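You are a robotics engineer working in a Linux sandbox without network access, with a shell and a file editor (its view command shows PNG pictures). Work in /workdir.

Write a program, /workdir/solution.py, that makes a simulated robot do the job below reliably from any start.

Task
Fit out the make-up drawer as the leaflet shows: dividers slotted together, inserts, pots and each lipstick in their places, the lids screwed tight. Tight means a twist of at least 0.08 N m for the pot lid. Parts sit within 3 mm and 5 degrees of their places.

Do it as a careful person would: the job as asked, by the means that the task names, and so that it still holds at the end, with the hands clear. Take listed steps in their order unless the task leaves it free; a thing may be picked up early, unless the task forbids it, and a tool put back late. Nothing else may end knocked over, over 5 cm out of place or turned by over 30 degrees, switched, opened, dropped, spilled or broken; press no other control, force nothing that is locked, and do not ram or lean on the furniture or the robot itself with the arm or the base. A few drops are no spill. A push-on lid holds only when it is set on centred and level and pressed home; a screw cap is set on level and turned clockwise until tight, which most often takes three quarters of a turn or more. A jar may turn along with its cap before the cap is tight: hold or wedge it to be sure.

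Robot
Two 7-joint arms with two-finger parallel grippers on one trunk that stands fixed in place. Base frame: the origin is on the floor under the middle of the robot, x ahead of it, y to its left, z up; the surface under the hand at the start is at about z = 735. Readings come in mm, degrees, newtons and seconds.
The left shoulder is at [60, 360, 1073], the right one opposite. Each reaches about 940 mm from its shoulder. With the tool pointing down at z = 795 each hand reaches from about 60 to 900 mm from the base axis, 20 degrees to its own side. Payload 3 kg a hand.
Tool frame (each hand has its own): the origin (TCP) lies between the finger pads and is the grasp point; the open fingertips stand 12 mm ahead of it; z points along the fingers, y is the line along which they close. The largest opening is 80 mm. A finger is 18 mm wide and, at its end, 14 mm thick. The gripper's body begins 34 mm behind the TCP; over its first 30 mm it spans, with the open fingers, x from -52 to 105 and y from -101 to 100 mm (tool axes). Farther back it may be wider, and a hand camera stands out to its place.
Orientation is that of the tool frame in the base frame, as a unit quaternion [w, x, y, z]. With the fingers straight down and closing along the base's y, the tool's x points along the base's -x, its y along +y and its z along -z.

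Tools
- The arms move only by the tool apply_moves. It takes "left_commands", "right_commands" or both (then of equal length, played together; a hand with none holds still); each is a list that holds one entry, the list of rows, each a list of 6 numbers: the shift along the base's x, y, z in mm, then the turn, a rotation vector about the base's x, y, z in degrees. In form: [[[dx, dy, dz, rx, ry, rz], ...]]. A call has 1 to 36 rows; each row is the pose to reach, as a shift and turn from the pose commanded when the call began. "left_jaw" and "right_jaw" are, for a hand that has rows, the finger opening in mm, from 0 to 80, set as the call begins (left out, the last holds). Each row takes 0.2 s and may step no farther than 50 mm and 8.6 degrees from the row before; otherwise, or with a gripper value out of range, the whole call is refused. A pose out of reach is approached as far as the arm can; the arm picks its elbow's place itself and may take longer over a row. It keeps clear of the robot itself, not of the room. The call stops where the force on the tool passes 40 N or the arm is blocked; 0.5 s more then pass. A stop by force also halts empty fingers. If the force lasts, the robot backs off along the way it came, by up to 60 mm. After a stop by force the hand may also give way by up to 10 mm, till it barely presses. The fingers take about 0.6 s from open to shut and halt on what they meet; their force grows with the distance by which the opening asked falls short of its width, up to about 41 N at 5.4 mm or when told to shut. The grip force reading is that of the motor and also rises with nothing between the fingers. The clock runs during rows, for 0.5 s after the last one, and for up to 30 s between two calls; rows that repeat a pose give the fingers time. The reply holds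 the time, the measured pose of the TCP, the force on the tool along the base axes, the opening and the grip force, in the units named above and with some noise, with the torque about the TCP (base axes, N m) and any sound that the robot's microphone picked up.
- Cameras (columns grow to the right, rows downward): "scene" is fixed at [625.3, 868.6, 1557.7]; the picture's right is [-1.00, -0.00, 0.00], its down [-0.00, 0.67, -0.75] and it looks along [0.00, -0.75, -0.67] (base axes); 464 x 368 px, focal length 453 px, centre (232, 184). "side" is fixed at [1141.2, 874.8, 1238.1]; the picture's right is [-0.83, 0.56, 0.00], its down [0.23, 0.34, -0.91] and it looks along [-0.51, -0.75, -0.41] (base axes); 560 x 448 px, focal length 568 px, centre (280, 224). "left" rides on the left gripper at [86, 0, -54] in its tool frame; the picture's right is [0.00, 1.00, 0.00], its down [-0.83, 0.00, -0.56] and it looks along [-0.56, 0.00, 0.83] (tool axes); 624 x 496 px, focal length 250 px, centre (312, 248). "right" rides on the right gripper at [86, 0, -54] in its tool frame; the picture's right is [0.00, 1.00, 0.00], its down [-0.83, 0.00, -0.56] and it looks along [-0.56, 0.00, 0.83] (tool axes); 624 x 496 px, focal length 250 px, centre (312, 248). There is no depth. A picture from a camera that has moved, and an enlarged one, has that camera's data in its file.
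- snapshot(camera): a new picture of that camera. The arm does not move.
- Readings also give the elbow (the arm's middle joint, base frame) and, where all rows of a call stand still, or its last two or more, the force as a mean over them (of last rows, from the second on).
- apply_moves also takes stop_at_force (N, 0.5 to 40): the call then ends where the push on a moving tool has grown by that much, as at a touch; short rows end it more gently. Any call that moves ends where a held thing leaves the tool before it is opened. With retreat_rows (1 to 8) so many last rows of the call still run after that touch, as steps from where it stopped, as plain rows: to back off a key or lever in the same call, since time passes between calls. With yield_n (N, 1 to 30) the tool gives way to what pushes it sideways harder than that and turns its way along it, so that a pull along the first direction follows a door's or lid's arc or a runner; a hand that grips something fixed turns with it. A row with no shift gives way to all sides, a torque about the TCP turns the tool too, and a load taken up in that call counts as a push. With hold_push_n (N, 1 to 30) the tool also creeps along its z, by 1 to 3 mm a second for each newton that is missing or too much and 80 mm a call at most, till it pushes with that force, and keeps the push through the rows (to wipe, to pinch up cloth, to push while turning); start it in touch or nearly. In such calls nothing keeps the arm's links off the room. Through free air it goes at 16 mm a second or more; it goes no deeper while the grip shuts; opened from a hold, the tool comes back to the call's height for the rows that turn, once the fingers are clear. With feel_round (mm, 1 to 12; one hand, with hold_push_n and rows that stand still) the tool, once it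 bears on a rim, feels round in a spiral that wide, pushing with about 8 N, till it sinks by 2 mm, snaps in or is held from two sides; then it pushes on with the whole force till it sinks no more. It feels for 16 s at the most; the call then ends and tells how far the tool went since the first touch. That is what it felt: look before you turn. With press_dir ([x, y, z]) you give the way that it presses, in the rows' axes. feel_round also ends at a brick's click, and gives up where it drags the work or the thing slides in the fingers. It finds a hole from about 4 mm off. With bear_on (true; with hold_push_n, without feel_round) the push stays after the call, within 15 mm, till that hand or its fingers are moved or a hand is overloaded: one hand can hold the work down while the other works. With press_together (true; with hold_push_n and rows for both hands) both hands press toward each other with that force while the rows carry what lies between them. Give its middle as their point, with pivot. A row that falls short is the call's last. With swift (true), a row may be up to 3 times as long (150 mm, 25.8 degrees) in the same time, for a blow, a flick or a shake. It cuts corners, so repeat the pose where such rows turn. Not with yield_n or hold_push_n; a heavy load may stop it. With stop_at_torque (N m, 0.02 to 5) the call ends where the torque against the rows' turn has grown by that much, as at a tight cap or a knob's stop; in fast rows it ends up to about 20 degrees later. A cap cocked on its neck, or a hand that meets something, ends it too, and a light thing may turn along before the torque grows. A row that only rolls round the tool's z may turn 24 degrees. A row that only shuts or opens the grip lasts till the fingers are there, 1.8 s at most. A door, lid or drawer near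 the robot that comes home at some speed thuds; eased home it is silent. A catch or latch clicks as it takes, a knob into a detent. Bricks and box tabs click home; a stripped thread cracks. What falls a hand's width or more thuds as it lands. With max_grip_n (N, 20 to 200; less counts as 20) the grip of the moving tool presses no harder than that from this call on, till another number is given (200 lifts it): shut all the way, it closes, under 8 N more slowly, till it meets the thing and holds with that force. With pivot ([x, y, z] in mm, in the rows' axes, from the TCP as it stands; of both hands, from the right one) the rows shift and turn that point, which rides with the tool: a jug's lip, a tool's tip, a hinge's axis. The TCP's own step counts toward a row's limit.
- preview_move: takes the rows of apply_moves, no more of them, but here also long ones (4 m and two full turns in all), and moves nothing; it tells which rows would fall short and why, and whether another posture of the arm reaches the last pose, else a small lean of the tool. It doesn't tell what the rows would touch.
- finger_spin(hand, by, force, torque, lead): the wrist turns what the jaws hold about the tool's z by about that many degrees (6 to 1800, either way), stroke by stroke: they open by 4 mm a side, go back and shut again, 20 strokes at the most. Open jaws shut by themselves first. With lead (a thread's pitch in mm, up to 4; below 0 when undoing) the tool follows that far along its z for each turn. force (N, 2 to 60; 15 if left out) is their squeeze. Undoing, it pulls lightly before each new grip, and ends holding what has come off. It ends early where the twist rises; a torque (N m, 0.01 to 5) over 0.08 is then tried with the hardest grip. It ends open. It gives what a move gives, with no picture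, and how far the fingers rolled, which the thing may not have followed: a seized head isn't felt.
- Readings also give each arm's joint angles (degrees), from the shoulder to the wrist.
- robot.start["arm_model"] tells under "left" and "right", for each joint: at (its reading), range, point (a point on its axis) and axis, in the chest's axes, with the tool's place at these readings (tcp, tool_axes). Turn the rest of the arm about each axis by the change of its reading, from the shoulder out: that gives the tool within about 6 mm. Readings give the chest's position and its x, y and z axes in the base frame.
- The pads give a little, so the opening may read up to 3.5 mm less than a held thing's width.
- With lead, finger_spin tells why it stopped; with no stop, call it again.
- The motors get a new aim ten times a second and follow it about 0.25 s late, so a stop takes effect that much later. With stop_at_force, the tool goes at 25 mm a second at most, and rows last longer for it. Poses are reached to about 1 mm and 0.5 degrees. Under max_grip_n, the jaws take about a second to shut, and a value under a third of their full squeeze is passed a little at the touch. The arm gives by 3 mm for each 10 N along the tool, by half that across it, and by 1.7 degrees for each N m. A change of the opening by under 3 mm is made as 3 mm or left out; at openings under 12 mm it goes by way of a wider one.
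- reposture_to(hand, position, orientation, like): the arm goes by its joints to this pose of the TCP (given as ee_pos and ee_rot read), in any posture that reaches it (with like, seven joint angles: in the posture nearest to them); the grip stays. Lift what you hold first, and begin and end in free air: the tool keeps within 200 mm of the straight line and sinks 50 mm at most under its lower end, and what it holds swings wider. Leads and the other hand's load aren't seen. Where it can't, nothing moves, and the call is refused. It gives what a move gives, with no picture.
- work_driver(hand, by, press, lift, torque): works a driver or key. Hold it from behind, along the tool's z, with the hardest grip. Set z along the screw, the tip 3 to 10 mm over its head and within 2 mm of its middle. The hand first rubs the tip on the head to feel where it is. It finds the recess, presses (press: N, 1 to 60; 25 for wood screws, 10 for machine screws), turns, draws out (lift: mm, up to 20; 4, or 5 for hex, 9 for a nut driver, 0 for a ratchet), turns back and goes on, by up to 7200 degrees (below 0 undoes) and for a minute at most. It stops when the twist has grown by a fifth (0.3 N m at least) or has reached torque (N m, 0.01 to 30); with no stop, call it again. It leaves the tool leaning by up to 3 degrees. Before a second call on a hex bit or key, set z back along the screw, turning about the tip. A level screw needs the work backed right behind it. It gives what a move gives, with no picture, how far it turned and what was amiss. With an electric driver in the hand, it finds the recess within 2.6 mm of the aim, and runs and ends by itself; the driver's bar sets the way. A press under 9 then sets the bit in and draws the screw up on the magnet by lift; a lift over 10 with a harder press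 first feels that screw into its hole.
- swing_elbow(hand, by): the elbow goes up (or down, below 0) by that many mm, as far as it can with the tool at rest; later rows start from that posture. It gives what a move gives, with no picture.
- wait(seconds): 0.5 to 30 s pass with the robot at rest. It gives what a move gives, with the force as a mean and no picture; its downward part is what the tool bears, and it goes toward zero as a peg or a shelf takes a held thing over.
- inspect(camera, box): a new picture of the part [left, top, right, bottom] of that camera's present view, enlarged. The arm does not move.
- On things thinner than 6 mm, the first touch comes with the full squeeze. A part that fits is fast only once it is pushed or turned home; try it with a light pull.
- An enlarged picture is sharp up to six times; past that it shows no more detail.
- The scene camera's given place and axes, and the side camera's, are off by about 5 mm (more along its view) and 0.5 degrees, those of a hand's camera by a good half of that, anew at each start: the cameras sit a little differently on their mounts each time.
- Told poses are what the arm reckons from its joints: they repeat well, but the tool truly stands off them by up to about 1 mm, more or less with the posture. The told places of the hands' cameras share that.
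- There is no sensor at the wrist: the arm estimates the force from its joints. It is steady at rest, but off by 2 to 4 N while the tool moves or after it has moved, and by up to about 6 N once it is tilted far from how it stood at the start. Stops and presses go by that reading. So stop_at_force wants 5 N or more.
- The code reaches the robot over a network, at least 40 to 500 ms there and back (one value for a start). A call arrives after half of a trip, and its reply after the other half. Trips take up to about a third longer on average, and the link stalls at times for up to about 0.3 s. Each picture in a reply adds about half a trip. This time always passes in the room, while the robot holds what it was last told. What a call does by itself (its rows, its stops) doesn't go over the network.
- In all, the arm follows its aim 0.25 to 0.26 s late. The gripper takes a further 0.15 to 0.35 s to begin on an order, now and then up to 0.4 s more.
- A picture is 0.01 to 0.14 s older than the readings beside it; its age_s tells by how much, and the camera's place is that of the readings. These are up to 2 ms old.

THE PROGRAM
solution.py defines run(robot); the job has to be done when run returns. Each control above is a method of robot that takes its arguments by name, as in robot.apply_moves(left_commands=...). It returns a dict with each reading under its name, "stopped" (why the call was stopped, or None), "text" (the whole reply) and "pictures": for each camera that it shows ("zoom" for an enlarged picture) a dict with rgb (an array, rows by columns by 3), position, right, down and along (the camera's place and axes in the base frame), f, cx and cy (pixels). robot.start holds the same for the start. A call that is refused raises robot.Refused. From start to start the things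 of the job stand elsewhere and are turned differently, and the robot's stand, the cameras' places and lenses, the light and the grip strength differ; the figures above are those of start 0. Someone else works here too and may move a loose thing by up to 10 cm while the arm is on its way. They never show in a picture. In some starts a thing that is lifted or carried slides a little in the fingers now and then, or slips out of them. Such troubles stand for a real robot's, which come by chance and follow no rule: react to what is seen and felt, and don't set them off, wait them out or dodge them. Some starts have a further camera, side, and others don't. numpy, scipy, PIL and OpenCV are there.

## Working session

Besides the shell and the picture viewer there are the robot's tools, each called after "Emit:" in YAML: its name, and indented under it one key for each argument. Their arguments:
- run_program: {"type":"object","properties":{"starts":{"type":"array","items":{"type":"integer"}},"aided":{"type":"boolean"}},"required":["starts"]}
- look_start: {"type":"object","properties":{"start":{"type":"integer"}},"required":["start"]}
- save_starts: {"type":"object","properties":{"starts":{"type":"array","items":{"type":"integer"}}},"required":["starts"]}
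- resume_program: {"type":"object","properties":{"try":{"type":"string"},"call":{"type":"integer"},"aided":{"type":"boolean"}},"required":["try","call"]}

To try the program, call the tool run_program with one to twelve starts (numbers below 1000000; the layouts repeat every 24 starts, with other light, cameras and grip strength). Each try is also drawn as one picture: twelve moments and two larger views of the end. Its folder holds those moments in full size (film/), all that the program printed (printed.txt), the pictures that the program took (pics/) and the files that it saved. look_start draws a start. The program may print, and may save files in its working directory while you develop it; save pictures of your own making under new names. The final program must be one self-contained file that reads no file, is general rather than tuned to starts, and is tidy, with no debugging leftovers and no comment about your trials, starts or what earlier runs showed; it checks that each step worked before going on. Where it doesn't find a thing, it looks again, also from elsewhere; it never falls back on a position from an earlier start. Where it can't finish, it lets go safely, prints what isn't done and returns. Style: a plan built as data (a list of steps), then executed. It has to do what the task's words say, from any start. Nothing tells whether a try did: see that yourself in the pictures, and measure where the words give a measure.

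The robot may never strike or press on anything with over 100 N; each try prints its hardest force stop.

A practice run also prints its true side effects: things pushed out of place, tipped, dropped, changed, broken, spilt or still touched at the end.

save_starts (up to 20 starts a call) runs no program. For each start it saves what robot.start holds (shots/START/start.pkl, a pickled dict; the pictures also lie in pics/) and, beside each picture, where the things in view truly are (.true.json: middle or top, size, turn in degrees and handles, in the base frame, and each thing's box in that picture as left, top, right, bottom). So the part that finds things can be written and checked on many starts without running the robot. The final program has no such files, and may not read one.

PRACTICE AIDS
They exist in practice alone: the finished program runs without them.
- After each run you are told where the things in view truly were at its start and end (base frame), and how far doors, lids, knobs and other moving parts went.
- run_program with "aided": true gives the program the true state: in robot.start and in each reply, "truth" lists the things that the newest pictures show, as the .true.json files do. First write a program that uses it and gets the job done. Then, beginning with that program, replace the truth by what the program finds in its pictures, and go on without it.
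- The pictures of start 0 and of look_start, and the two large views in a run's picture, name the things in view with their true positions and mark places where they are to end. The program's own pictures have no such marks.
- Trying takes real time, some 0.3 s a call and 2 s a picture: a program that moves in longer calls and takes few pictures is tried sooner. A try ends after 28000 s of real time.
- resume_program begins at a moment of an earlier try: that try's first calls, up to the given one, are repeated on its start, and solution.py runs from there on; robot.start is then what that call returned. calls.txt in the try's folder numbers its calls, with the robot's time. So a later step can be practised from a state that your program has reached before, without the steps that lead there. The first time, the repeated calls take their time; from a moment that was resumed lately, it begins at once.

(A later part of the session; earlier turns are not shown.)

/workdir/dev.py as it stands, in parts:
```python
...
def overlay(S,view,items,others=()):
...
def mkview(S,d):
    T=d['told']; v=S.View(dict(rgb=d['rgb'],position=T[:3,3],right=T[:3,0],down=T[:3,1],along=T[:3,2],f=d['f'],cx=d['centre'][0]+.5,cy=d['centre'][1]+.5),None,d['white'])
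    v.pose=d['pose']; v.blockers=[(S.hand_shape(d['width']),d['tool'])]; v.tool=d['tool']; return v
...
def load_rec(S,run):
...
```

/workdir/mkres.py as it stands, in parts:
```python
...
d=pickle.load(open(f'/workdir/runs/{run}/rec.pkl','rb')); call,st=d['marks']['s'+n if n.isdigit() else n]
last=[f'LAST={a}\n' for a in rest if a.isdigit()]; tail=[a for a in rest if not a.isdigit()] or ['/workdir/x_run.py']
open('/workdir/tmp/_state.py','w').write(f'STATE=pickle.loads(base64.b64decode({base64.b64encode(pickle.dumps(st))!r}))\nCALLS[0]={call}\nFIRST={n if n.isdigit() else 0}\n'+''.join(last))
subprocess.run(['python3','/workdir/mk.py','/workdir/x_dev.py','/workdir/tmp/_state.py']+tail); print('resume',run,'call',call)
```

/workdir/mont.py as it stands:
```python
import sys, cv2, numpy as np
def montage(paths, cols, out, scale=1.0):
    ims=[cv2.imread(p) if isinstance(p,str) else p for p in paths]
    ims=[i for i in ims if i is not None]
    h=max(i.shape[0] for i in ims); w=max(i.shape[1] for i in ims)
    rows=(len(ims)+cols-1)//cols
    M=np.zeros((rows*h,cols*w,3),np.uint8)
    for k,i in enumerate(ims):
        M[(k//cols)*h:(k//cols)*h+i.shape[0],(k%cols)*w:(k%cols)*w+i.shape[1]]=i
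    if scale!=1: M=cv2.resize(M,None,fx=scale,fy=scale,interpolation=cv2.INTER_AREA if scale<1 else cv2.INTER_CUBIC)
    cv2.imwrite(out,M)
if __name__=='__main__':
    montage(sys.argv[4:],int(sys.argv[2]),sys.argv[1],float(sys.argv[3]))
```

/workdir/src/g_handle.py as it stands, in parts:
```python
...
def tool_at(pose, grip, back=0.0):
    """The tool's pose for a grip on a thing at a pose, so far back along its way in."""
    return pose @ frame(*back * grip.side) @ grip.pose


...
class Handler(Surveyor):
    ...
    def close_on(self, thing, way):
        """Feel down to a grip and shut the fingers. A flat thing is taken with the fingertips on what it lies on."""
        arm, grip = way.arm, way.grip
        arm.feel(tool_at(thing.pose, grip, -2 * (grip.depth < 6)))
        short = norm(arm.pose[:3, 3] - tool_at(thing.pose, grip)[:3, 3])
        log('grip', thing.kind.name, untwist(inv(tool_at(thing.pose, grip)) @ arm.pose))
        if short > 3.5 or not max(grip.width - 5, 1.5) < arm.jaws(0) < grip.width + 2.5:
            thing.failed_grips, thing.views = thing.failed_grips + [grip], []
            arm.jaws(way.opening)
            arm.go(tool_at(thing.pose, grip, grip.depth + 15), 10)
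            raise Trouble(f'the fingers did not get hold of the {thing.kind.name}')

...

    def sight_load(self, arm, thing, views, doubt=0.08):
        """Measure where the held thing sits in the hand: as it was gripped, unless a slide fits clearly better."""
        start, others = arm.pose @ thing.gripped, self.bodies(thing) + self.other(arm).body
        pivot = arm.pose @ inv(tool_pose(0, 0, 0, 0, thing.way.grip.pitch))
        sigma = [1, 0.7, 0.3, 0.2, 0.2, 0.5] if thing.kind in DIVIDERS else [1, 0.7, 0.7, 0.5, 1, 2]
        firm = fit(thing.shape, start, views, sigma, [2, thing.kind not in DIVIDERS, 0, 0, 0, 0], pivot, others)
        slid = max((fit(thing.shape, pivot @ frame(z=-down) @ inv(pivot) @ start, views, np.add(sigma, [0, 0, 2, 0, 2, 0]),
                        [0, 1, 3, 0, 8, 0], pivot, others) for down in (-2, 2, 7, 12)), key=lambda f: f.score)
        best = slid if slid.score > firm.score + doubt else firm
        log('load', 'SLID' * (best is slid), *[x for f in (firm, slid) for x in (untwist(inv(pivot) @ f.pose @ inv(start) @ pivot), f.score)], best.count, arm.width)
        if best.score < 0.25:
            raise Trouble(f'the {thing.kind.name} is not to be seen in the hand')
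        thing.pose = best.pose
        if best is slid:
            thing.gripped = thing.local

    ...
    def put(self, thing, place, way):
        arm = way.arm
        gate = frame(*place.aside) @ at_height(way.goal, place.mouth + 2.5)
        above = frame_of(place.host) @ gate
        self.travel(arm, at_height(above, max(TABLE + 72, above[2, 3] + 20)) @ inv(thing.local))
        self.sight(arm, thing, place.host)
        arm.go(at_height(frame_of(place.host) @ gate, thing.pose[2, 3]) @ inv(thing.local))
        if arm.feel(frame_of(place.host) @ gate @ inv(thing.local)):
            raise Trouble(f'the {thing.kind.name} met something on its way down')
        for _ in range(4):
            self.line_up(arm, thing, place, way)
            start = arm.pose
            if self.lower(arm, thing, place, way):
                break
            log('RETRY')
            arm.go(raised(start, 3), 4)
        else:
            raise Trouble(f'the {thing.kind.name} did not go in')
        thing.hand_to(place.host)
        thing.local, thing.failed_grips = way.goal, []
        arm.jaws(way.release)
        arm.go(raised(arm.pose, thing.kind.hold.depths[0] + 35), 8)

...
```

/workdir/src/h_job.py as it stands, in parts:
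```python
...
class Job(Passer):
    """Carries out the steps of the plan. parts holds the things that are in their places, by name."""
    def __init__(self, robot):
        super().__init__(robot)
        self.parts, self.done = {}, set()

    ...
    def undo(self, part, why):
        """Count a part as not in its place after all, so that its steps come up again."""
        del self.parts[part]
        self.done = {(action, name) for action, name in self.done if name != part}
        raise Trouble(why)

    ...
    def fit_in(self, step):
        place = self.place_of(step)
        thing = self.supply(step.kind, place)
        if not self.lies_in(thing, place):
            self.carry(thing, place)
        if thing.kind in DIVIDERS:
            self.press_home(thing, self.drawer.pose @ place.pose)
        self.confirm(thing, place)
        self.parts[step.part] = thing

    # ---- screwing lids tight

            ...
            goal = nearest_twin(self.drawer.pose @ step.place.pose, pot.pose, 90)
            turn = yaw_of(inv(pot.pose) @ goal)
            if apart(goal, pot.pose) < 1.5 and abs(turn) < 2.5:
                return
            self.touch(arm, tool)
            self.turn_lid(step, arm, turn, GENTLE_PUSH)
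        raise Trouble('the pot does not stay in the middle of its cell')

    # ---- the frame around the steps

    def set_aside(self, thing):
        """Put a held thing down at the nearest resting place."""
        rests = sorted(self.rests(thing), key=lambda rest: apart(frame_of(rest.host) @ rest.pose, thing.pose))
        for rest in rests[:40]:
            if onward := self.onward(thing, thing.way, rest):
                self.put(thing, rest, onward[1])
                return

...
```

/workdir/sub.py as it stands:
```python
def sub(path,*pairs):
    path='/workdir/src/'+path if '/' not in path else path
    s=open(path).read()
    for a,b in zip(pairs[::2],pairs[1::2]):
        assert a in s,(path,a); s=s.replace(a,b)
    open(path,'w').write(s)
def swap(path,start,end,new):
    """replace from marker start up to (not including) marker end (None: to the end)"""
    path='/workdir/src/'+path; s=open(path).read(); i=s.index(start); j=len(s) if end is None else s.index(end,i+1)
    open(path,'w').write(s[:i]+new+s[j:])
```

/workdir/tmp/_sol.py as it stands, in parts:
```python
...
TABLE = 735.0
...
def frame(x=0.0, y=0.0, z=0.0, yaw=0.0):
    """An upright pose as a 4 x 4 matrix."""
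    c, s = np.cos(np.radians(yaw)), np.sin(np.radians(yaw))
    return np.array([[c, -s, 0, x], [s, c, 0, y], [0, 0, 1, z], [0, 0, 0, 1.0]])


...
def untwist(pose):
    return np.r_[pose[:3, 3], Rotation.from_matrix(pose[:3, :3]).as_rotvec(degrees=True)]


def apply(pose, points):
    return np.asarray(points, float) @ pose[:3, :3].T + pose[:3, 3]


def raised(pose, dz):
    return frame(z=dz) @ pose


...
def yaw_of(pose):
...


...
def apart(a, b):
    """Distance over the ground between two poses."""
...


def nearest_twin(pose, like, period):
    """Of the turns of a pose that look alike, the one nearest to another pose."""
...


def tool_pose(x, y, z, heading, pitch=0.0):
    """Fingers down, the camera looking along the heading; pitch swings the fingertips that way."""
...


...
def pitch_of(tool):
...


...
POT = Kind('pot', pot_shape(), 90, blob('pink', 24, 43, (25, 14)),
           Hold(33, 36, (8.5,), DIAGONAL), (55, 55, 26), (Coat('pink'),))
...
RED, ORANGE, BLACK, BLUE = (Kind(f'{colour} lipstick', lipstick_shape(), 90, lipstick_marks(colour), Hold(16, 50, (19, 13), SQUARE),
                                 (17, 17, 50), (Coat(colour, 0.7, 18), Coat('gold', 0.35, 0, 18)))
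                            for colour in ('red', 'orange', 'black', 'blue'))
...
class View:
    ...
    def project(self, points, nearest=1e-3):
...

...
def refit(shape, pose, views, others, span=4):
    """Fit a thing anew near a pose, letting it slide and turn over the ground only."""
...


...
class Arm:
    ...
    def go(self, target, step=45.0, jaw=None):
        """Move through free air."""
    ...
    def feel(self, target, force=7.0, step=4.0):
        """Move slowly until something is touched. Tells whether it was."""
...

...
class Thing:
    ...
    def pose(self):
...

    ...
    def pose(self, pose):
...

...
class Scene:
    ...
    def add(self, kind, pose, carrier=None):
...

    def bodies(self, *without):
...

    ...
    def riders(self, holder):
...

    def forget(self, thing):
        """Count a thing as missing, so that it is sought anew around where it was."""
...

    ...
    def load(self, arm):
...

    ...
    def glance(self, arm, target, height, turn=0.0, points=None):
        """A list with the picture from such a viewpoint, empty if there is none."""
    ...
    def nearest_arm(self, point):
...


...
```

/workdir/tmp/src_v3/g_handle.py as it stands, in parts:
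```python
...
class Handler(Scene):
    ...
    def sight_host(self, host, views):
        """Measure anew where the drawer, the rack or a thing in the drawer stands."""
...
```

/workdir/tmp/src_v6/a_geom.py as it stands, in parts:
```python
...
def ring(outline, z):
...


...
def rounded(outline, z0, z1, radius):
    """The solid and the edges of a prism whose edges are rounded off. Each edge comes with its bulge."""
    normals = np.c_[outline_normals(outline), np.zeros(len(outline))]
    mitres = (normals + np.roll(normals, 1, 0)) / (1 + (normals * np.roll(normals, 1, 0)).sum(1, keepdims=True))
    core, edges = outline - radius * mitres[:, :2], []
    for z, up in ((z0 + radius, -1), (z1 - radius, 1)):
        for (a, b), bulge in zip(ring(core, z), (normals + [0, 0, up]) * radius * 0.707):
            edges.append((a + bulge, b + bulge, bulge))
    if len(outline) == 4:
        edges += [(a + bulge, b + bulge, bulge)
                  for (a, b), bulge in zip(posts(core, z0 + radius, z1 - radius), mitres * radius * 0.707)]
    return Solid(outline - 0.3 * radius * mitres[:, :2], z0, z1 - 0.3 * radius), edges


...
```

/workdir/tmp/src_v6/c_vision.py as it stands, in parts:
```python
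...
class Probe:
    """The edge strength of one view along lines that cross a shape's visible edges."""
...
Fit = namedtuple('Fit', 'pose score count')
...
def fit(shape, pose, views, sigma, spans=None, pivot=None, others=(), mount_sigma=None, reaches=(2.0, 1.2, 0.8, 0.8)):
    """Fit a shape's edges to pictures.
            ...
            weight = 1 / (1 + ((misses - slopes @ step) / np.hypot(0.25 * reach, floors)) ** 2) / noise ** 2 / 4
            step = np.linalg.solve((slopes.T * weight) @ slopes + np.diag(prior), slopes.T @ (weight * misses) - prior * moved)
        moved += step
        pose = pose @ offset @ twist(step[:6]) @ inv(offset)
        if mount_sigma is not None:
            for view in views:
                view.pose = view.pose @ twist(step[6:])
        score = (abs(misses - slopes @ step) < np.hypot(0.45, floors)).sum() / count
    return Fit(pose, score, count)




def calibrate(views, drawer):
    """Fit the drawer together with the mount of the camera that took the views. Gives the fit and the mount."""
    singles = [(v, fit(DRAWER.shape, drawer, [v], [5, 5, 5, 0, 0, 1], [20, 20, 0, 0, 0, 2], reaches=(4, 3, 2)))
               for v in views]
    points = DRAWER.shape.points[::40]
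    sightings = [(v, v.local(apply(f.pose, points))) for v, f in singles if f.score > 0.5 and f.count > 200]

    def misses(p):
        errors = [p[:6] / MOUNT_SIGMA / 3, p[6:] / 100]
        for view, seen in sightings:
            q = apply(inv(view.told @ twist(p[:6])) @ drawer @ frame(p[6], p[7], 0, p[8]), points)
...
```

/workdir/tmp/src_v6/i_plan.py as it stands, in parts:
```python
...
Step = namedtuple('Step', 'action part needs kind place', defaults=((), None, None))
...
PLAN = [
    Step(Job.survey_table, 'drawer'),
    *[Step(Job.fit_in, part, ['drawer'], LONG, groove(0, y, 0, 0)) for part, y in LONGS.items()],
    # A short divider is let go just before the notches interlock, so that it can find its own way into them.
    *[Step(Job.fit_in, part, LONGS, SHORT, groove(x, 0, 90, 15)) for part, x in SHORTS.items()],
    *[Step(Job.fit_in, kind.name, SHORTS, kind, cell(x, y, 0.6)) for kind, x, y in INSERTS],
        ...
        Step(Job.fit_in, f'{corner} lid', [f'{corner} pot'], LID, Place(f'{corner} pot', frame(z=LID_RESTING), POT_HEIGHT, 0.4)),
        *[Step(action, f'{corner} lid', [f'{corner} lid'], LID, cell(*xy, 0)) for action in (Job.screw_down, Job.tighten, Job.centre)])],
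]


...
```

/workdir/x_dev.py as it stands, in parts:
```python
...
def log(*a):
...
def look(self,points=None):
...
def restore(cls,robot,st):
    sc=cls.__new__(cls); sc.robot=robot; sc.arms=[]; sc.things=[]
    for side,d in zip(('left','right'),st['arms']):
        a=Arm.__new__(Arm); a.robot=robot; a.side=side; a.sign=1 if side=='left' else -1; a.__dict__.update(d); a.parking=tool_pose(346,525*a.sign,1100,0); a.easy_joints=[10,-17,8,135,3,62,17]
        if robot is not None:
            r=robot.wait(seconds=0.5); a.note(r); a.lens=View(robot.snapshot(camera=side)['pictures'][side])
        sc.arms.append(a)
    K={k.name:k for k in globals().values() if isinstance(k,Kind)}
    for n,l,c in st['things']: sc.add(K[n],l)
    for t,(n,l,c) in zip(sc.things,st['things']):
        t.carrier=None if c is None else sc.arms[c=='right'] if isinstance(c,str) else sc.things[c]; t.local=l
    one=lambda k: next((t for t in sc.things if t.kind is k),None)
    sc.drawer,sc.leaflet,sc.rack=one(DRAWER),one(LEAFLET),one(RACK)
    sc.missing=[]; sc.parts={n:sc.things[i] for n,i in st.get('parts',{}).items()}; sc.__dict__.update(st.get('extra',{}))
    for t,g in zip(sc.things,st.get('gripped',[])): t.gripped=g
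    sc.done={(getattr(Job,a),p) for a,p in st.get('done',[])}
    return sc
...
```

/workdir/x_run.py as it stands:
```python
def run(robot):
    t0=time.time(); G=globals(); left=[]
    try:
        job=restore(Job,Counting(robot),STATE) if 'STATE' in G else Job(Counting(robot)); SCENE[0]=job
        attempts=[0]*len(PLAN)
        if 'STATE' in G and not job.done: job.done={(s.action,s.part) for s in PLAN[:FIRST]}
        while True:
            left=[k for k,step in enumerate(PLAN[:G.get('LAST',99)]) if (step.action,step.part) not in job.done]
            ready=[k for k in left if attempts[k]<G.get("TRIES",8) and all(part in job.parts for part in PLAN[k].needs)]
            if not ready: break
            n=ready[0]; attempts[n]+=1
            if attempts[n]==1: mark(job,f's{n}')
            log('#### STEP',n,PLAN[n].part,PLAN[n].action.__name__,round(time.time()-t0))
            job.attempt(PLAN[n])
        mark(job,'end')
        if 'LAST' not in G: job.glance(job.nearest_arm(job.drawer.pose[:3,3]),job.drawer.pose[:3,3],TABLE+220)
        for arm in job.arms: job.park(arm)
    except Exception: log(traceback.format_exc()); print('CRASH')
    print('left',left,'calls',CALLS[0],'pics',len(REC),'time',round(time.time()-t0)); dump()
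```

```bash
cd /workdir; python3 - <<'E'
from sub import *
sub('c_vision.py','''    return Fit(pose, score, count)




def calibrate''','''    return Fit(pose, score, count)


def contrast(shape, pose, views, others):
    """How strong the edges are that lie right under a shape's own, from 0 to 1. Faint reflections count for little."""
    strengths = [[0.0]]
    for probe in (Probe(view, shape, pose, 1.0, others) for view in views):
        if probe.count:
            offsets = np.arange(-probe.half - 1, probe.half + 2) * (probe.step / np.hypot(0.5 * probe.scale, 1))[:, None]
            strengths.append((probe.strength * np.exp(-offsets ** 2)).max(1))
    strengths = np.concatenate(strengths)
    return np.mean(strengths / (strengths + 16))


def calibrate''')
swap('g_handle.py','        slid = max((fit(thing.shape, pivot @ frame(z=-down)','        if best.score < 0.25:','''        slides = [fit(thing.shape, pivot @ frame(z=-down) @ inv(pivot) @ start, views, np.add(sigma, [0, 0, 2, 0, 2, 0]),
                      [0, 1, 3, 0, 8, 0], pivot, others) for down in (-2, 2, 7, 12)]
        best = max([firm] + slides, key=lambda f: contrast(thing.shape, f.pose, views, others) * (1 + doubt * (f is firm)))
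        log('load', 'SLID' * (best is not firm), *[x for f in (firm, best)[:1 + (best is not firm)] for x in (untwist(inv(pivot) @ f.pose @ inv(start) @ pivot), f.score, contrast(thing.shape, f.pose, views, others))], best.count, arm.width)
''')
sub('g_handle.py','        if best is slid:\n','        if best is not firm:\n','doubt=0.08','doubt=0.055',
'''        arm.feel(tool_at(thing.pose, grip, -2 * (grip.depth < 6)))
        short''','''        target = tool_at(thing.pose, grip, -2 * (grip.depth < 6))
        if not arm.feel(target) and norm(arm.pose[:3, 3] - target[:3, 3]) > 1.2:
            arm.feel(target)
        short''')
sub('h_job.py','''    # ---- the frame around the steps
''','''    def look_over(self, step):
        """See once more that all the parts sit in their places, and bring up the steps again for those that do not."""
        middle = self.drawer.pose[:3, 3]
        arm = self.nearest_arm(middle)
        views = [view for turn in (-70, 0, 70) for view in self.glance(arm, middle, TABLE + 150, turn, self.drawer.corners)]
        self.sight_host(arm, self.drawer, views)
        for part, thing in list(self.parts.items())[1:]:
            found = refit(thing.shape, thing.pose, views, self.bodies(thing), 3)
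            seat = nearest_twin(thing.carrier.pose @ self.seats[part], found.pose, thing.kind.period)
            log('FINAL', part, untwist(inv(seat) @ found.pose)[[0, 1, 5]], round(float(found.score), 2), found.count, untwist(inv(found.pose) @ fit(thing.shape, found.pose, views, [2, 2, 2, 1, 1, 2], others=self.bodies(thing)).pose)[2:5])
            if found.count > 60 and found.score < 0.3 and not self.riders(thing):
                self.forget(thing)
                self.undo(part, f'the {part} is not in its place')
            if thing.kind is POT and found.score > 0.5 and (apart(seat, found.pose) > 2.3 or abs(yaw_of(inv(seat) @ found.pose)) > 4):
                self.done -= {(Job.centre, name) for name, lid in self.parts.items() if lid.carrier is thing}

    # ---- the frame around the steps
''','''        self.parts, self.done = {}, set()''','''        self.parts, self.seats, self.done = {}, {}, set()''',
'''        self.parts[step.part] = thing

''','''        self.parts[step.part], self.seats[step.part] = thing, place.pose

''')
sub('i_plan.py','''for action in (Job.screw_down, Job.tighten, Job.centre)])],
''','''for action in (Job.screw_down, Job.tighten, Job.centre)])],
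    Step(Job.look_over, 'drawer', ['drawer']),
''')
sub('/workdir/x_dev.py',"    sc.missing=[];","    sc.seats={s.part:s.place.pose for s in PLAN if s.action is Job.fit_in}; sc.missing=[];")
sub('/workdir/x_run.py',"        if 'LAST' not in G: job.glance(job.nearest_arm(job.drawer.pose[:3,3]),job.drawer.pose[:3,3],TABLE+220)\n","")
E
python3 mk.py x_dev.py x_run.py; python3 t36.py "k lipstick" 2; python3 mkres.py 045_start17 end; python3 - <<'E'
import pickle
d=pickle.load(open('/workdir/runs/045_start17/rec.pkl','rb')); print({k:v[0] for k,v in d['marks'].items()})
E
```

```text
2257 lines
(0, 0, 0) 12 xy med 0.00 p90 0.00 >1: 0  z med 0.00 >2: 0
(0, 3, 0) 12 xy med 1.45 p90 1.83 >1: 8  z med 0.62 >2: 1
(0, 6, 0) 12 xy med 1.03 p90 1.79 >1: 6  z med 0.32 >2: 0
(1, 9, 4) 12 xy med 0.81 p90 2.14 >1: 5  z med 0.35 >2: 0
(0, 1, 6) 12 xy med 1.76 p90 3.45 >1: 9  z med 0.59 >2: 0
(-1, 3, -6) 12 xy med 1.58 p90 2.02 >1: 9  z med 0.52 >2: 0
11 s
2262 lines
resume 045_start17 call 1127
{'s0': 2, 's1': 74, 's2': 125, 's3': 157, 's4': 187, 's5': 223, 's6': 262, 's7': 288, 's8': 310, 's9': 338, 's10': 367, 's11': 394, 's12': 420, 's13': 449, 's14': 477, 's15': 503, 's16': 530, 's17': 557, 's18': 598, 's19': 648, 's20': 683, 's21': 695, 's22': 733, 's23': 776, 's24': 811, 's25': 831, 's26': 862, 's27': 913, 's28': 953, 's29': 988, 's30': 1022, 's31': 1072, 's32': 1112, 'end': 1127}
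```

```bash
cd /workdir; cat > t39.py <<'E'
from dev import *; S=load(); load_rec(S,'045_start15'); S.log=lambda *a:None
from _sol import *
from mont import montage
A=[a for a in pickle.load(open('tmp/inhand.pkl','rb')) if 'lipstick' in a['name'] and 'stand' not in a['name']]
seen={}; D=[]
for a in A:
    key=(a['run'],a['name']); seen[key]=seen.get(key,0)+1
    if seen[key] not in (1,2): continue
    r=dict(a['recs'][-1]); r['rgb']=cv2.imdecode(r['jpg'],1); v=mkview(S,r)
    sc=S.restore(S.Job,None,a['state']); t=sc.things[a['k']]
    D.append((a['name'],v,v.tool@a['gripped'],sc.bodies(t),v.tool@inv(tool_pose(0,0,0,0,pitch_of(inv(a['gripped']))))))
ims=[]
for n,v,P,B,piv in D[::2]:
    f=fit(RED.shape,P,[v],[1,.7,.01,.01,.01,1],[2,1,0,0,0,0],piv,B)
    im=overlay(S,v,[(RED.shape,f.pose)],B); c=v.project(apply(f.pose,[0,0,25])).astype(int)
    ims.append(im[:, 312-130:312+130])
montage(ims,8,'tmp/a.png',1)
E
python3 t39.py
```

```text
(no output)
```

View /workdir/tmp/a.png

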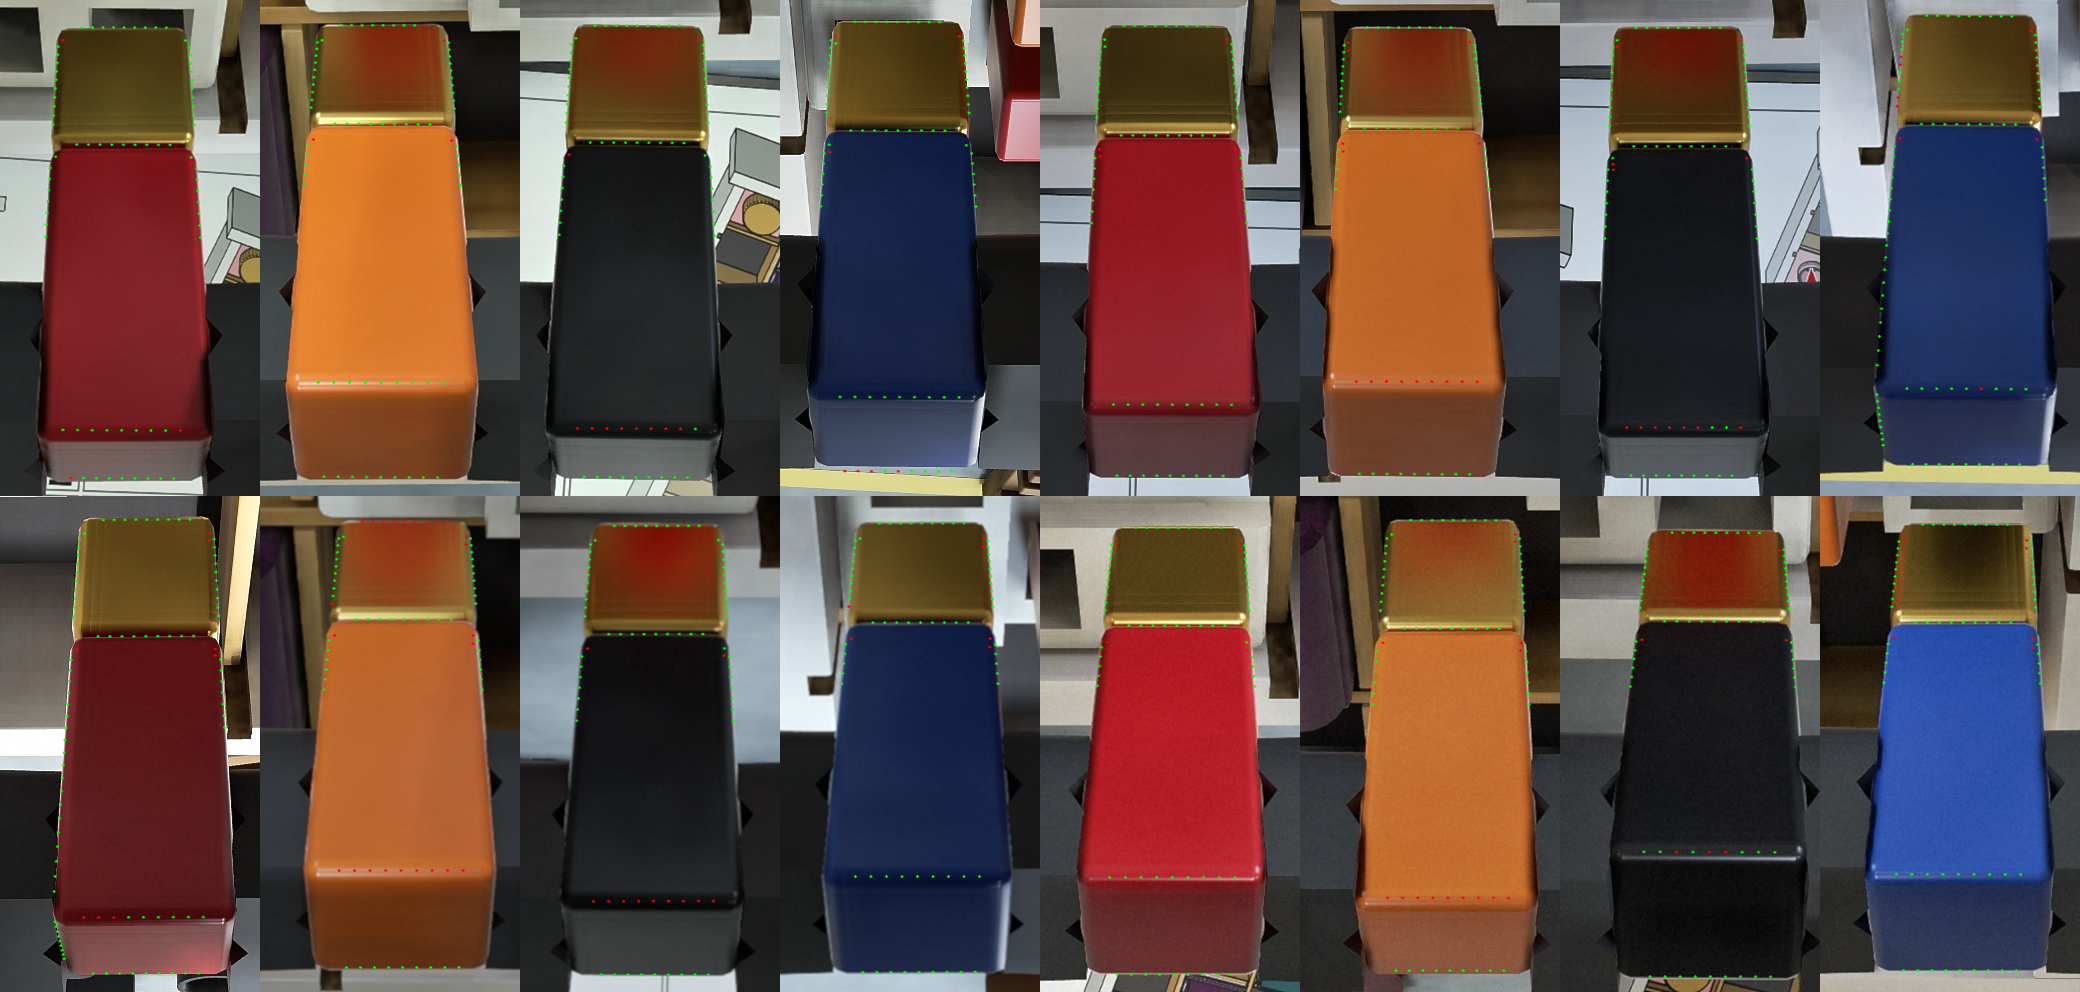

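```bash
cd /workdir; python3 t36.py "k lipstick" 1; python3 - <<'E'
from sub import *
sub('a_geom.py','''    for z, up in ((z0 + radius, -1), (z1 - radius, 1)):
        for (a, b), bulge in zip(ring(core, z), (normals + [0, 0, up]) * radius * 0.707):''','''    for z, out, up in ((z0 + radius, 0.71, -0.71), (z1 - radius, 0.42, 0.91)):
        for (a, b), bulge in zip(ring(core, z), (normals * out + [0, 0, up]) * radius):''')
E
python3 t36.py "k lipstick" 1;python3 t36.py "e lipstick" 1;python3 t36.py "d lipstick" 1
```

```text
(0, 0, 0) 23 xy med 0.00 p90 0.00 >1: 0  z med 0.00 >2: 0
(0, 3, 0) 23 xy med 1.47 p90 1.83 >1: 16  z med 0.48 >2: 2
(0, 6, 0) 23 xy med 1.40 p90 1.87 >1: 13  z med 0.42 >2: 0
(1, 9, 4) 23 xy med 0.98 p90 2.04 >1: 10  z med 0.32 >2: 0
(0, 1, 6) 23 xy med 1.78 p90 3.61 >1: 18  z med 0.58 >2: 0
(-1, 3, -6) 23 xy med 1.89 p90 2.20 >1: 17  z med 0.59 >2: 0
22 s
(0, 0, 0) 23 xy med 0.00 p90 0.00 >1: 0  z med 0.00 >2: 0
(0, 3, 0) 23 xy med 0.54 p90 1.12 >1: 4  z med 0.19 >2: 0
(0, 6, 0) 23 xy med 0.42 p90 1.00 >1: 3  z med 0.17 >2: 0
(1, 9, 4) 23 xy med 0.17 p90 0.71 >1: 2  z med 0.11 >2: 0
(0, 1, 6) 23 xy med 0.66 p90 1.61 >1: 4  z med 0.23 >2: 0
(-1, 3, -6) 23 xy med 0.93 p90 1.30 >1: 9  z med 0.34 >2: 0
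21 s
(0, 0, 0) 32 xy med 0.00 p90 0.00 >1: 0  z med 0.00 >2: 0
(0, 3, 0) 32 xy med 1.07 p90 1.27 >1: 20  z med 1.58 >2: 1
(0, 6, 0) 32 xy med 0.13 p90 0.36 >1: 0  z med 0.08 >2: 0
(1, 9, 4) 32 xy med 0.12 p90 0.46 >1: 0  z med 0.28 >2: 0
(0, 1, 6) 32 xy med 0.14 p90 0.49 >1: 2  z med 0.14 >2: 0
(-1, 3, -6) 32 xy med 0.21 p90 0.84 >1: 0  z med 0.41 >2: 12
37 s
(0, 0, 0) 16 xy med 0.00 p90 0.00 >1: 0  z med 0.00 >2: 0
(0, 3, 0) 16 xy med 0.53 p90 1.15 >1: 5  z med 0.80 >2: 1
(0, 6, 0) 16 xy med 0.09 p90 0.29 >1: 0  z med 0.11 >2: 0
(1, 9, 4) 16 xy med 0.10 p90 0.17 >1: 0  z med 0.24 >2: 0
(0, 1, 6) 16 xy med 0.12 p90 0.74 >1: 0  z med 0.14 >2: 0
(-1, 3, -6) 16 xy med 0.21 p90 0.41 >1: 0  z med 0.27 >2: 0
18 s
```

```bash
cd /workdir; python3 - <<'E'
from sub import *
sub('g_handle.py','''            arm.go(raised(start, 3), 4)
''','''            arm.go(raised(start, 3), 4)
            self.sight_load(arm, thing, [arm.look(), arm.look(thing.corners)], 0)
''')
E
python3 mk.py x_dev.py x_run.py
```

```text
2258 lines
```

Emit:
run_program:
  starts: [19,20,21,22,23,24,28,29,30,31,33,34]

```text
start 19: the program ran to its end; ended at 1924 s after 1158 calls; force stops 1, the hardest at 40 N; side effects: none; picture: runs/046_start19/film.png
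truly, at the start (base frame, mm): make-up drawer middle [526.0, 443.0, 769.0], turned -90.0 degrees; long divider middle [645.0, 798.0, 759.0], turned -16.0 degrees; long divider middle [635.0, 764.0, 759.0], turned -16.0 degrees; short divider middle [625.0, 730.0, 759.0], turned -16.0 degrees; short divider middle [616.0, 697.0, 759.0], turned -16.0 degrees; short divider middle [606.0, 663.0, 759.0], turned -16.0 degrees; lipstick stand middle [669.0, 249.0, 755.0], turned -89.0 degrees; ring pad middle [381.0, 241.0, 755.0], turned 85.0 degrees; pin caddy middle [465.0, 246.0, 754.0], turned -90.0 degrees; red lipstick middle [319.0, 321.0, 760.0], turned 172.0 degrees; orange lipstick middle [589.0, 163.0, 760.0], turned -27.0 degrees; black lipstick middle [391.0, 104.0, 760.0], turned 100.0 degrees; blue lipstick middle [584.0, 112.0, 760.0], turned 122.0 degrees; square pot middle [363.0, 159.0, 753.0], turned -92.0 degrees; square pot middle [466.0, 154.0, 753.0], turned -96.0 degrees; square pot middle [554.0, 239.0, 753.0], turned -87.0 degrees
truly, at the end (base frame, mm): make-up drawer middle [528.0, 445.0, 769.0], turned -90.0 degrees; long divider middle [581.0, 445.0, 755.0], turned -90.0 degrees; long divider middle [517.0, 445.0, 755.0], turned -90.0 degrees; short divider middle [549.0, 381.0, 755.0], turned 0.0 degrees; short divider middle [549.0, 445.0, 755.0], turned 0.0 degrees; short divider middle [549.0, 509.0, 755.0], turned 0.0 degrees; lipstick stand middle [613.0, 475.0, 761.0], turned -91.0 degrees; ring pad middle [548.0, 413.0, 761.0], turned 89.0 degrees; pin caddy middle [485.0, 476.0, 760.0], turned 0.0 degrees; red lipstick middle [601.0, 489.0, 772.0], turned 178.0 degrees; orange lipstick middle [599.0, 462.0, 772.0], turned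 -2.0 degrees; black lipstick middle [627.0, 489.0, 778.0], turned 179.0 degrees; blue lipstick middle [626.0, 461.0, 778.0], turned 178.0 degrees; square pot middle [484.0, 349.0, 759.0], turned -92.0 degrees; square pot middle [485.0, 540.0, 759.0], turned -91.0 degrees; square pot middle [611.0, 349.0, 759.0], turned -92.0 degrees
front right lid: the fingers did not get hold of the lid
front right lid: the fingers did not get hold of the lid
left [] calls 1158 pics 395 time 2294

start 20: the program ran to its end; ended at 1886 s after 1172 calls; force stops 0; side effects: none; picture: runs/046_start20/film.png
truly, at the start (base frame, mm): make-up drawer middle [688.0, 121.0, 769.0], turned -137.0 degrees; long divider middle [923.0, 358.0, 759.0], turned -45.0 degrees; long divider middle [898.0, 334.0, 759.0], turned -45.0 degrees; short divider middle [873.0, 309.0, 759.0], turned -45.0 degrees; short divider middle [848.0, 284.0, 759.0], turned -45.0 degrees; short divider middle [824.0, 259.0, 759.0], turned -45.0 degrees; lipstick stand middle [636.0, -132.0, 755.0], turned 157.0 degrees; ring pad middle [572.0, -59.0, 755.0], turned -46.0 degrees; pin caddy middle [438.0, -1.0, 754.0], turned -55.0 degrees; red lipstick middle [279.0, -5.0, 760.0], turned -34.0 degrees; orange lipstick middle [724.0, -206.0, 760.0], turned -18.0 degrees; black lipstick middle [414.0, 112.0, 760.0], turned -59.0 degrees; blue lipstick middle [428.0, 71.0, 760.0], turned -51.0 degrees; square pot middle [333.0, 24.0, 753.0], turned -138.0 degrees; square pot middle [375.0, -48.0, 753.0], turned -39.0 degrees; square pot middle [431.0, -113.0, 753.0], turned 82.0 degrees
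truly, at the end (base frame, mm): make-up drawer middle [697.0, 125.0, 769.0], turned -139.0 degrees; long divider middle [690.0, 133.0, 755.0], turned 41.0 degrees; long divider middle [732.0, 85.0, 755.0], turned 42.0 degrees; short divider middle [663.0, 66.0, 755.0], turned -49.0 degrees; short divider middle [711.0, 109.0, 755.0], turned -49.0 degrees; short divider middle [759.0, 151.0, 755.0], turned -49.0 degrees; lipstick stand middle [776.0, 82.0, 761.0], turned -140.0 degrees; ring pad middle [686.0, 88.0, 761.0], turned 42.0 degrees; pin caddy middle [691.0, 178.0, 760.0], turned 42.0 degrees; red lipstick middle [777.0, 102.0, 772.0], turned 40.0 degrees; orange lipstick middle [757.0, 84.0, 772.0], turned -52.0 degrees; black lipstick middle [795.0, 79.0, 778.0], turned -50.0 degrees; blue lipstick middle [774.0, 64.0, 778.0], turned -50.0 degrees; square pot middle [681.0, -2.0, 759.0], turned -141.0 degrees; square pot middle [596.0, 92.0, 759.0], turned -51.0 degrees; square pot middle [825.0, 124.0, 759.0], turned 129.0 degrees
left [] calls 1172 pics 398 time 2286

start 21: the simulator could not run this start; take another

start 22: the simulator could not run this start; take another

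start 23: the simulator could not run this start; take another

start 24: the simulator could not run this start; take another

start 28: the simulator could not run this start; take another

start 29: the simulator could not run this start; take another

start 30: the program ran to its end; ended at 1861 s after 1161 calls; force stops 1, the hardest at 40 N; side effects: none; picture: runs/046_start30/film.png
truly, at the start (base frame, mm): make-up drawer middle [623.0, 460.0, 769.0], turned -84.0 degrees; long divider middle [613.0, 801.0, 759.0], turned -7.0 degrees; long divider middle [609.0, 766.0, 759.0], turned -7.0 degrees; short divider middle [605.0, 731.0, 759.0], turned -7.0 degrees; short divider middle [600.0, 696.0, 759.0], turned -7.0 degrees; short divider middle [596.0, 662.0, 759.0], turned -7.0 degrees; lipstick stand middle [690.0, 246.0, 755.0], turned -90.0 degrees; ring pad middle [615.0, 233.0, 755.0], turned -86.0 degrees; pin caddy middle [504.0, 232.0, 754.0], turned -82.0 degrees; red lipstick middle [401.0, 189.0, 760.0], turned 63.0 degrees; orange lipstick middle [445.0, 254.0, 760.0], turned -158.0 degrees; black lipstick middle [438.0, 158.0, 760.0], turned 79.0 degrees; blue lipstick middle [418.0, 384.0, 760.0], turned 73.0 degrees; square pot middle [377.0, 121.0, 753.0], turned 174.0 degrees; square pot middle [515.0, 141.0, 753.0], turned 70.0 degrees; square pot middle [766.0, 200.0, 753.0], turned -164.0 degrees
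truly, at the end (base frame, mm): make-up drawer middle [627.0, 467.0, 769.0], turned -84.0 degrees; long divider middle [680.0, 473.0, 755.0], turned -84.0 degrees; long divider middle [617.0, 466.0, 755.0], turned -84.0 degrees; short divider middle [655.0, 406.0, 755.0], turned 6.0 degrees; short divider middle [648.0, 469.0, 755.0], turned 6.0 degrees; short divider middle [642.0, 533.0, 755.0], turned 6.0 degrees; lipstick stand middle [709.0, 507.0, 761.0], turned -83.0 degrees; ring pad middle [651.0, 438.0, 761.0], turned -84.0 degrees; pin caddy middle [582.0, 494.0, 760.0], turned -83.0 degrees; red lipstick middle [693.0, 520.0, 772.0], turned 97.0 degrees; orange lipstick middle [697.0, 493.0, 772.0], turned -173.0 degrees; black lipstick middle [721.0, 522.0, 778.0], turned 97.0 degrees; blue lipstick middle [724.0, 496.0, 778.0], turned 97.0 degrees; square pot middle [594.0, 367.0, 759.0], turned -177.0 degrees; square pot middle [721.0, 380.0, 759.0], turned 94.0 degrees; square pot middle [576.0, 558.0, 759.0], turned -175.0 degrees
front right lid: not where it was: lid
left [] calls 1161 pics 395 time 2236

start 31: the program ran to its end; ended at 2903 s after 1351 calls; force stops 0; side effects: none; picture: runs/046_start31/film.png
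truly, at the start (base frame, mm): make-up drawer middle [692.0, 17.0, 769.0], turned -134.0 degrees; long divider middle [858.0, 345.0, 759.0], turned -31.0 degrees; long divider middle [841.0, 315.0, 759.0], turned -31.0 degrees; short divider middle [823.0, 285.0, 759.0], turned -31.0 degrees; short divider middle [805.0, 255.0, 759.0], turned -31.0 degrees; short divider middle [787.0, 225.0, 759.0], turned -31.0 degrees; lipstick stand middle [651.0, -242.0, 755.0], turned -38.0 degrees; ring pad middle [534.0, -104.0, 755.0], turned -133.0 degrees; pin caddy middle [467.0, -49.0, 754.0], turned -135.0 degrees; red lipstick middle [456.0, 42.0, 760.0], turned 161.0 degrees; orange lipstick middle [649.0, 202.0, 760.0], turned -96.0 degrees; black lipstick middle [294.0, -87.0, 760.0], turned -59.0 degrees; blue lipstick middle [410.0, 0.0, 760.0], turned 84.0 degrees; square pot middle [352.0, -44.0, 753.0], turned -103.0 degrees; square pot middle [409.0, -118.0, 753.0], turned 177.0 degrees; square pot middle [664.0, -345.0, 753.0], turned 140.0 degrees
truly, at the end (base frame, mm): make-up drawer middle [695.0, 24.0, 769.0], turned -135.0 degrees; long divider middle [688.0, 32.0, 755.0], turned -135.0 degrees; long divider middle [733.0, -13.0, 755.0], turned 45.0 degrees; short divider middle [755.0, 54.0, 755.0], turned -45.0 degrees; short divider middle [666.0, -36.0, 755.0], turned -45.0 degrees; short divider middle [710.0, 9.0, 755.0], turned -45.0 degrees; lipstick stand middle [777.0, -15.0, 761.0], turned -135.0 degrees; ring pad middle [688.0, -13.0, 761.0], turned -135.0 degrees; pin caddy middle [686.0, 76.0, 760.0], turned -45.0 degrees; red lipstick middle [777.0, 4.0, 772.0], turned 135.0 degrees; orange lipstick middle [758.0, -14.0, 772.0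], turned -135.0 degrees; black lipstick middle [797.0, -14.0, 778.0], turned -45.0 degrees; blue lipstick middle [777.0, -34.0, 778.0], turned 45.0 degrees; square pot middle [688.0, -103.0, 759.0], turned -136.0 degrees; square pot middle [732.0, 123.0, 759.0], turned -136.0 degrees; square pot middle [595.0, -14.0, 759.0], turned 133.0 degrees
front long divider: the long divider did not go in
left [] calls 1351 pics 460 time 2681

start 33: the simulator could not run this start; take another

start 34: the simulator could not run this start; take another
```

```bash
cd /workdir; for s in 21 22 23 24 28 29 33 34; do echo "== $s: $(ls runs/046_start$s 2>&1 | tr '\n' ' ')"; tail -1 runs/046_start$s/log.txt 2>/dev/null| cut -c1-150; done; free -m; df -h /workdir | tail -1; du -sh runs; ps aux --sort=-rss | head -8 | cut -c1-200; dmesg 2>/dev/null | tail -5; cat /sys/fs/cgroup/memory.events 2>/dev/null; cat /sys/fs/cgroup/memory.peak 2>/dev/null
```

```text
== 21: log.txt pics printed.txt solution.py 
[64/18]   short right [ 0.32 -0.34  0.  ] [ 2.95 -1.42  0.1 ]
== 22: log.txt pics printed.txt solution.py 
[65/18]   short right [0.16 0.01 0.08] [-1.71  3.   -0.1 ]
== 23: log.txt pics printed.txt solution.py 
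[2/0] #### STEP 0 drawer survey_table 1
== 24: log.txt pics printed.txt solution.py 
[63/18]   short right [ 0.07 -0.38 -0.08] [-0.99  3.6  -1.2 ]
== 28: log.txt pics printed.txt solution.py 
[64/18]   short right [-0.53  0.29  0.3 ] [ 1.2 -3.3  0.2]
== 29: log.txt pics printed.txt solution.py 
[2/0] #### STEP 0 drawer survey_table 1
== 33: log.txt pics printed.txt solution.py 
[63/18]   short right [-0.26 -0.2  -0.19] [-2.62 -2.84  1.1 ]
== 34: log.txt pics printed.txt solution.py 
[2/0] #### STEP 0 drawer survey_table 1
               total        used        free      shared  buff/cache   available
Mem:            3984         368        3366          13         486        3616
Swap:              0           0           0
/dev/vda        252G  5.8G   76G   8% /
4.0G	runs
USER       PID %CPU %MEM    VSZ   RSS TTY      STAT START   TIME COMMAND
root         1  0.6  0.3  67512 14512 ?        S<Ll 04:33   2:27 /process_api --firecracker-init --addr 0.0.0.0:2024 --max-ws-buffer-size 32768 --block-local-connections --log-vsock-port 5002 --contro
agent     4417  0.0  0.1   7112  4212 ?        R    11:14   0:00 ps aux --sort=-rss
agent      444  0.0  0.0   6248  3468 ?        Ss   04:33   0:00 bash /dev/fd/3
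agent     4369  0.0  0.0   6248  3468 ?        S    11:14   0:00 bash /dev/fd/3
agent     4419  0.0  0.0   7696  3388 ?        S    11:14   0:00 cut -c1-200
agent     4370  7.6  0.0   5988  3180 ?        S    11:14   0:00 bash /dev/fd/3
```

```bash
cd /workdir; grep -h "STEP" runs/046_start19/log.txt | awk '{printf "%s:%s ",$4,$NF}'; echo; for s in 19 20 30 31; do echo == $s; grep -E "TROUBLE|SLID|RETRY|UNWIND|LET GO|sought|chain|stopped|TEXT|Trace" runs/046_start$s/log.txt | cut -c1-190 | head -40; done; grep -h FINAL runs/046_start19/log.txt
```

```text
0:1 1:1062 2:1102 3:1144 4:1198 5:1226 6:1259 7:1284 8:1311 9:1340 10:1367 11:1390 12:1411 13:1432 14:1458 15:1482 16:1508 17:1534 18:1571 19:1663 20:1698 21:1709 22:1743 23:1828 24:1869 25:1888 26:1909 27:1997 28:2044 29:2067 29:2078 29:2086 30:2126 31:2219 32:2271 33:2284 
== 19
[183/66] load SLID [-0.92  0.18  0.02  0.09 -0.    0.25] 0.81 0.63 [-0.07  0.09  3.9   0.12  4.07  0.22] 0.99 0.66 112 3.5
[183/66] RETRY
[186/68] load SLID [ 0.55 -0.15 -0.03  0.01  0.12  0.01] 0.92 0.67 [ 0.38 -0.34 -4.16  0.1   1.31 -0.13] 0.98 0.68 228 3.5
[193/73] load SLID [-0.22  0.22  0.02  0.04  0.01  0.06] 0.82 0.62 [ 0.47  0.06  1.51  0.01  7.05 -0.11] 0.93 0.67 126 3.5
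[193/73] RETRY
[196/75] load SLID [-0.09 -0.05  0.01  0.04  0.07 -0.11] 1. 0.71 [-0.18 -0.11 -2.21  0.08  0.71 -0.14] 1. 0.72 246 3.5
[855/318] load SLID [-2.26 -0.35  1.2   0.01 -2.24 -0.12] 0.8 0.45 [-1.07 -0.39  1.48  0.01  0.67 -0.09] 0.96 0.55 101 38.4
[950/338]    stopped: stopped in row 5 (left hand): the force on the tool passed its limit at 40 N (the readings are from after the stop); the commanded pose is now the measured one
[987/347] TROUBLE front right lid the fingers did not get hold of the lid
[997/350] TROUBLE front right lid the fingers did not get hold of the lid
[1020/358] host sought [-0.6   2.48 -0.66  0.32  0.12 -0.02] 0.81 773
[1024/361] host sought [ 0.24 -0.01  0.   -0.    0.   -0.  ] 0.87 755
[1034/368] host sought [-0.23  0.05  0.    0.   -0.    0.01] 0.92 777
== 20
== 30
[150/54] load SLID [-0.08 -0.17 -0.16  0.12  0.06  0.03] 0.76 0.56 [ 0.55 -0.16  0.32  0.1   4.75  0.09] 0.98 0.66 186 3.3
[150/54] RETRY
[153/56] load SLID [ 0.1  -0.03 -0.19  0.1  -0.03  0.01] 0.97 0.64 [ 0.1  -0.03 -0.23  0.1  -0.04  0.01] 0.97 0.64 374 3.3
[557/229] load SLID [-2.44 -0.18 -1.21  0.15 -1.46  0.01] 0.76 0.6 [-0.5  -0.08 -4.34  0.13 -0.33 -0.01] 0.98 0.68 414 30.4
[992/348] TROUBLE front right lid not where it was: lid
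[1004/351] sought lid 0.92 219 tilt 0 lean 0 [ 33.77 -90.75   7.3 ] in drawer [  76.85 -236.14    6.55] in rack [-135.16 -384.02    6.38]
[1104/382]    stopped: stopped in row 5 (left hand): the force on the tool passed its limit at 40 N (the readings are from after the stop); the commanded pose is now the measured one
== 31
[138/48] load SLID [-0.03  0.03 -0.02  0.15 -0.03  0.12] 0.88 0.57 [-1.21  0.16  5.67  0.09 -6.73  0.27] 0.9 0.64 132 3.5
[138/48] RETRY
[149/55] RETRY
[152/57] load SLID [ 0.41 -0.11  0.62  0.16  0.12 -0.19] 0.92 0.61 [ 0.45 -0.14 -2.89  0.29 -3.22 -0.16] 0.97 0.63 264 3.5
[166/66] RETRY
[169/68] load SLID [-1.2   0.   -0.25  0.17 -0.05 -0.03] 0.93 0.64 [-0.03 -0.   -1.43  0.2   0.35 -0.03] 1. 0.65 272 3.5
[189/81] load SLID [-0.89  0.01 -0.05  0.09 -0.    0.04] 0.82 0.6 [0.31 0.01 1.09 0.07 1.53 0.04] 0.95 0.66 134 3.5
[190/81] RETRY
[193/83] TROUBLE front long divider the long divider did not go in
[1157/395] FINAL back long divider [-0.01  0.25  0.12] 0.95 252 [1.1  0.65 0.06]
[1157/395] FINAL front long divider [-0.06  0.64 -0.12] 0.67 319 [ 0.96  0.69 -0.16]
[1157/395] FINAL left short divider [-0.01  0.04 -0.1 ] 0.71 151 [0.07 0.79 1.27]
[1157/395] FINAL middle short divider [ 0.08 -0.39 -0.16] 0.76 209 [ 0.61  0.15 -0.08]
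[1157/395] FINAL right short divider [-0.49  0.35 -0.08] 0.8 219 [ 0.1  -0.1  -0.06]
[1157/395] FINAL pin caddy [-1.18 -0.05  0.86] 0.85 715 [0.83 0.35 0.39]
[1157/395] FINAL ring pad [-0.95 -0.1  -0.59] 0.54 768 [ 0.96 -0.09  0.07]
[1157/395] FINAL lipstick stand [ 1.33  0.13 -1.18] 0.66 384 [-0.06 -0.1   0.37]
[1157/395] FINAL red lipstick [ 2.58 -2.5  -3.28] 0.49 225 [-1.07  0.07 -0.48]
[1157/395] FINAL orange lipstick [-1.93 -1.18 -4.88] 0.59 234 [ 0.51  0.29 -0.09]
[1157/395] FINAL black lipstick [-3.21 -0.9  -3.79] 0.47 196 [-1.3  -0.55  0.12]
[1157/395] FINAL blue lipstick [-2.99 -0.13 -0.14] 0.48 187 [-1.29 -0.43 -0.3 ]
[1157/395] FINAL back left pot [ 0.32 -0.78 -1.38] 0.94 164 [1.11 0.01 0.32]
[1157/395] FINAL back right pot [-1.2  -0.06 -1.92] 0.65 170 [0.21 0.32 0.1 ]
[1157/395] FINAL front left pot [ 0.21 -0.79 -0.07] 0.73 233 [ 1.61 -0.49  1.31]
[1157/395] FINAL front right pot [-0.7  -0.97 -1.5 ] 0.65 295 [ 2.11 -0.17  0.24]
[1157/395] FINAL back left lid [ 0.45 -0.53 -0.  ] 0.82 179 [ 1.13  0.19 -0.48]
[1157/395] FINAL back right lid [-0.47 -0.57 -0.  ] 0.63 189 [ 0.86  0.15 -0.62]
[1157/395] FINAL front left lid [-0.17 -0.64 -0.  ] 0.73 186 [1.22 1.03 0.36]
[1157/395] FINAL front right lid [-0.63 -1.95  0.  ] 0.57 175 [ 2.03 -0.4  -0.12]
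```

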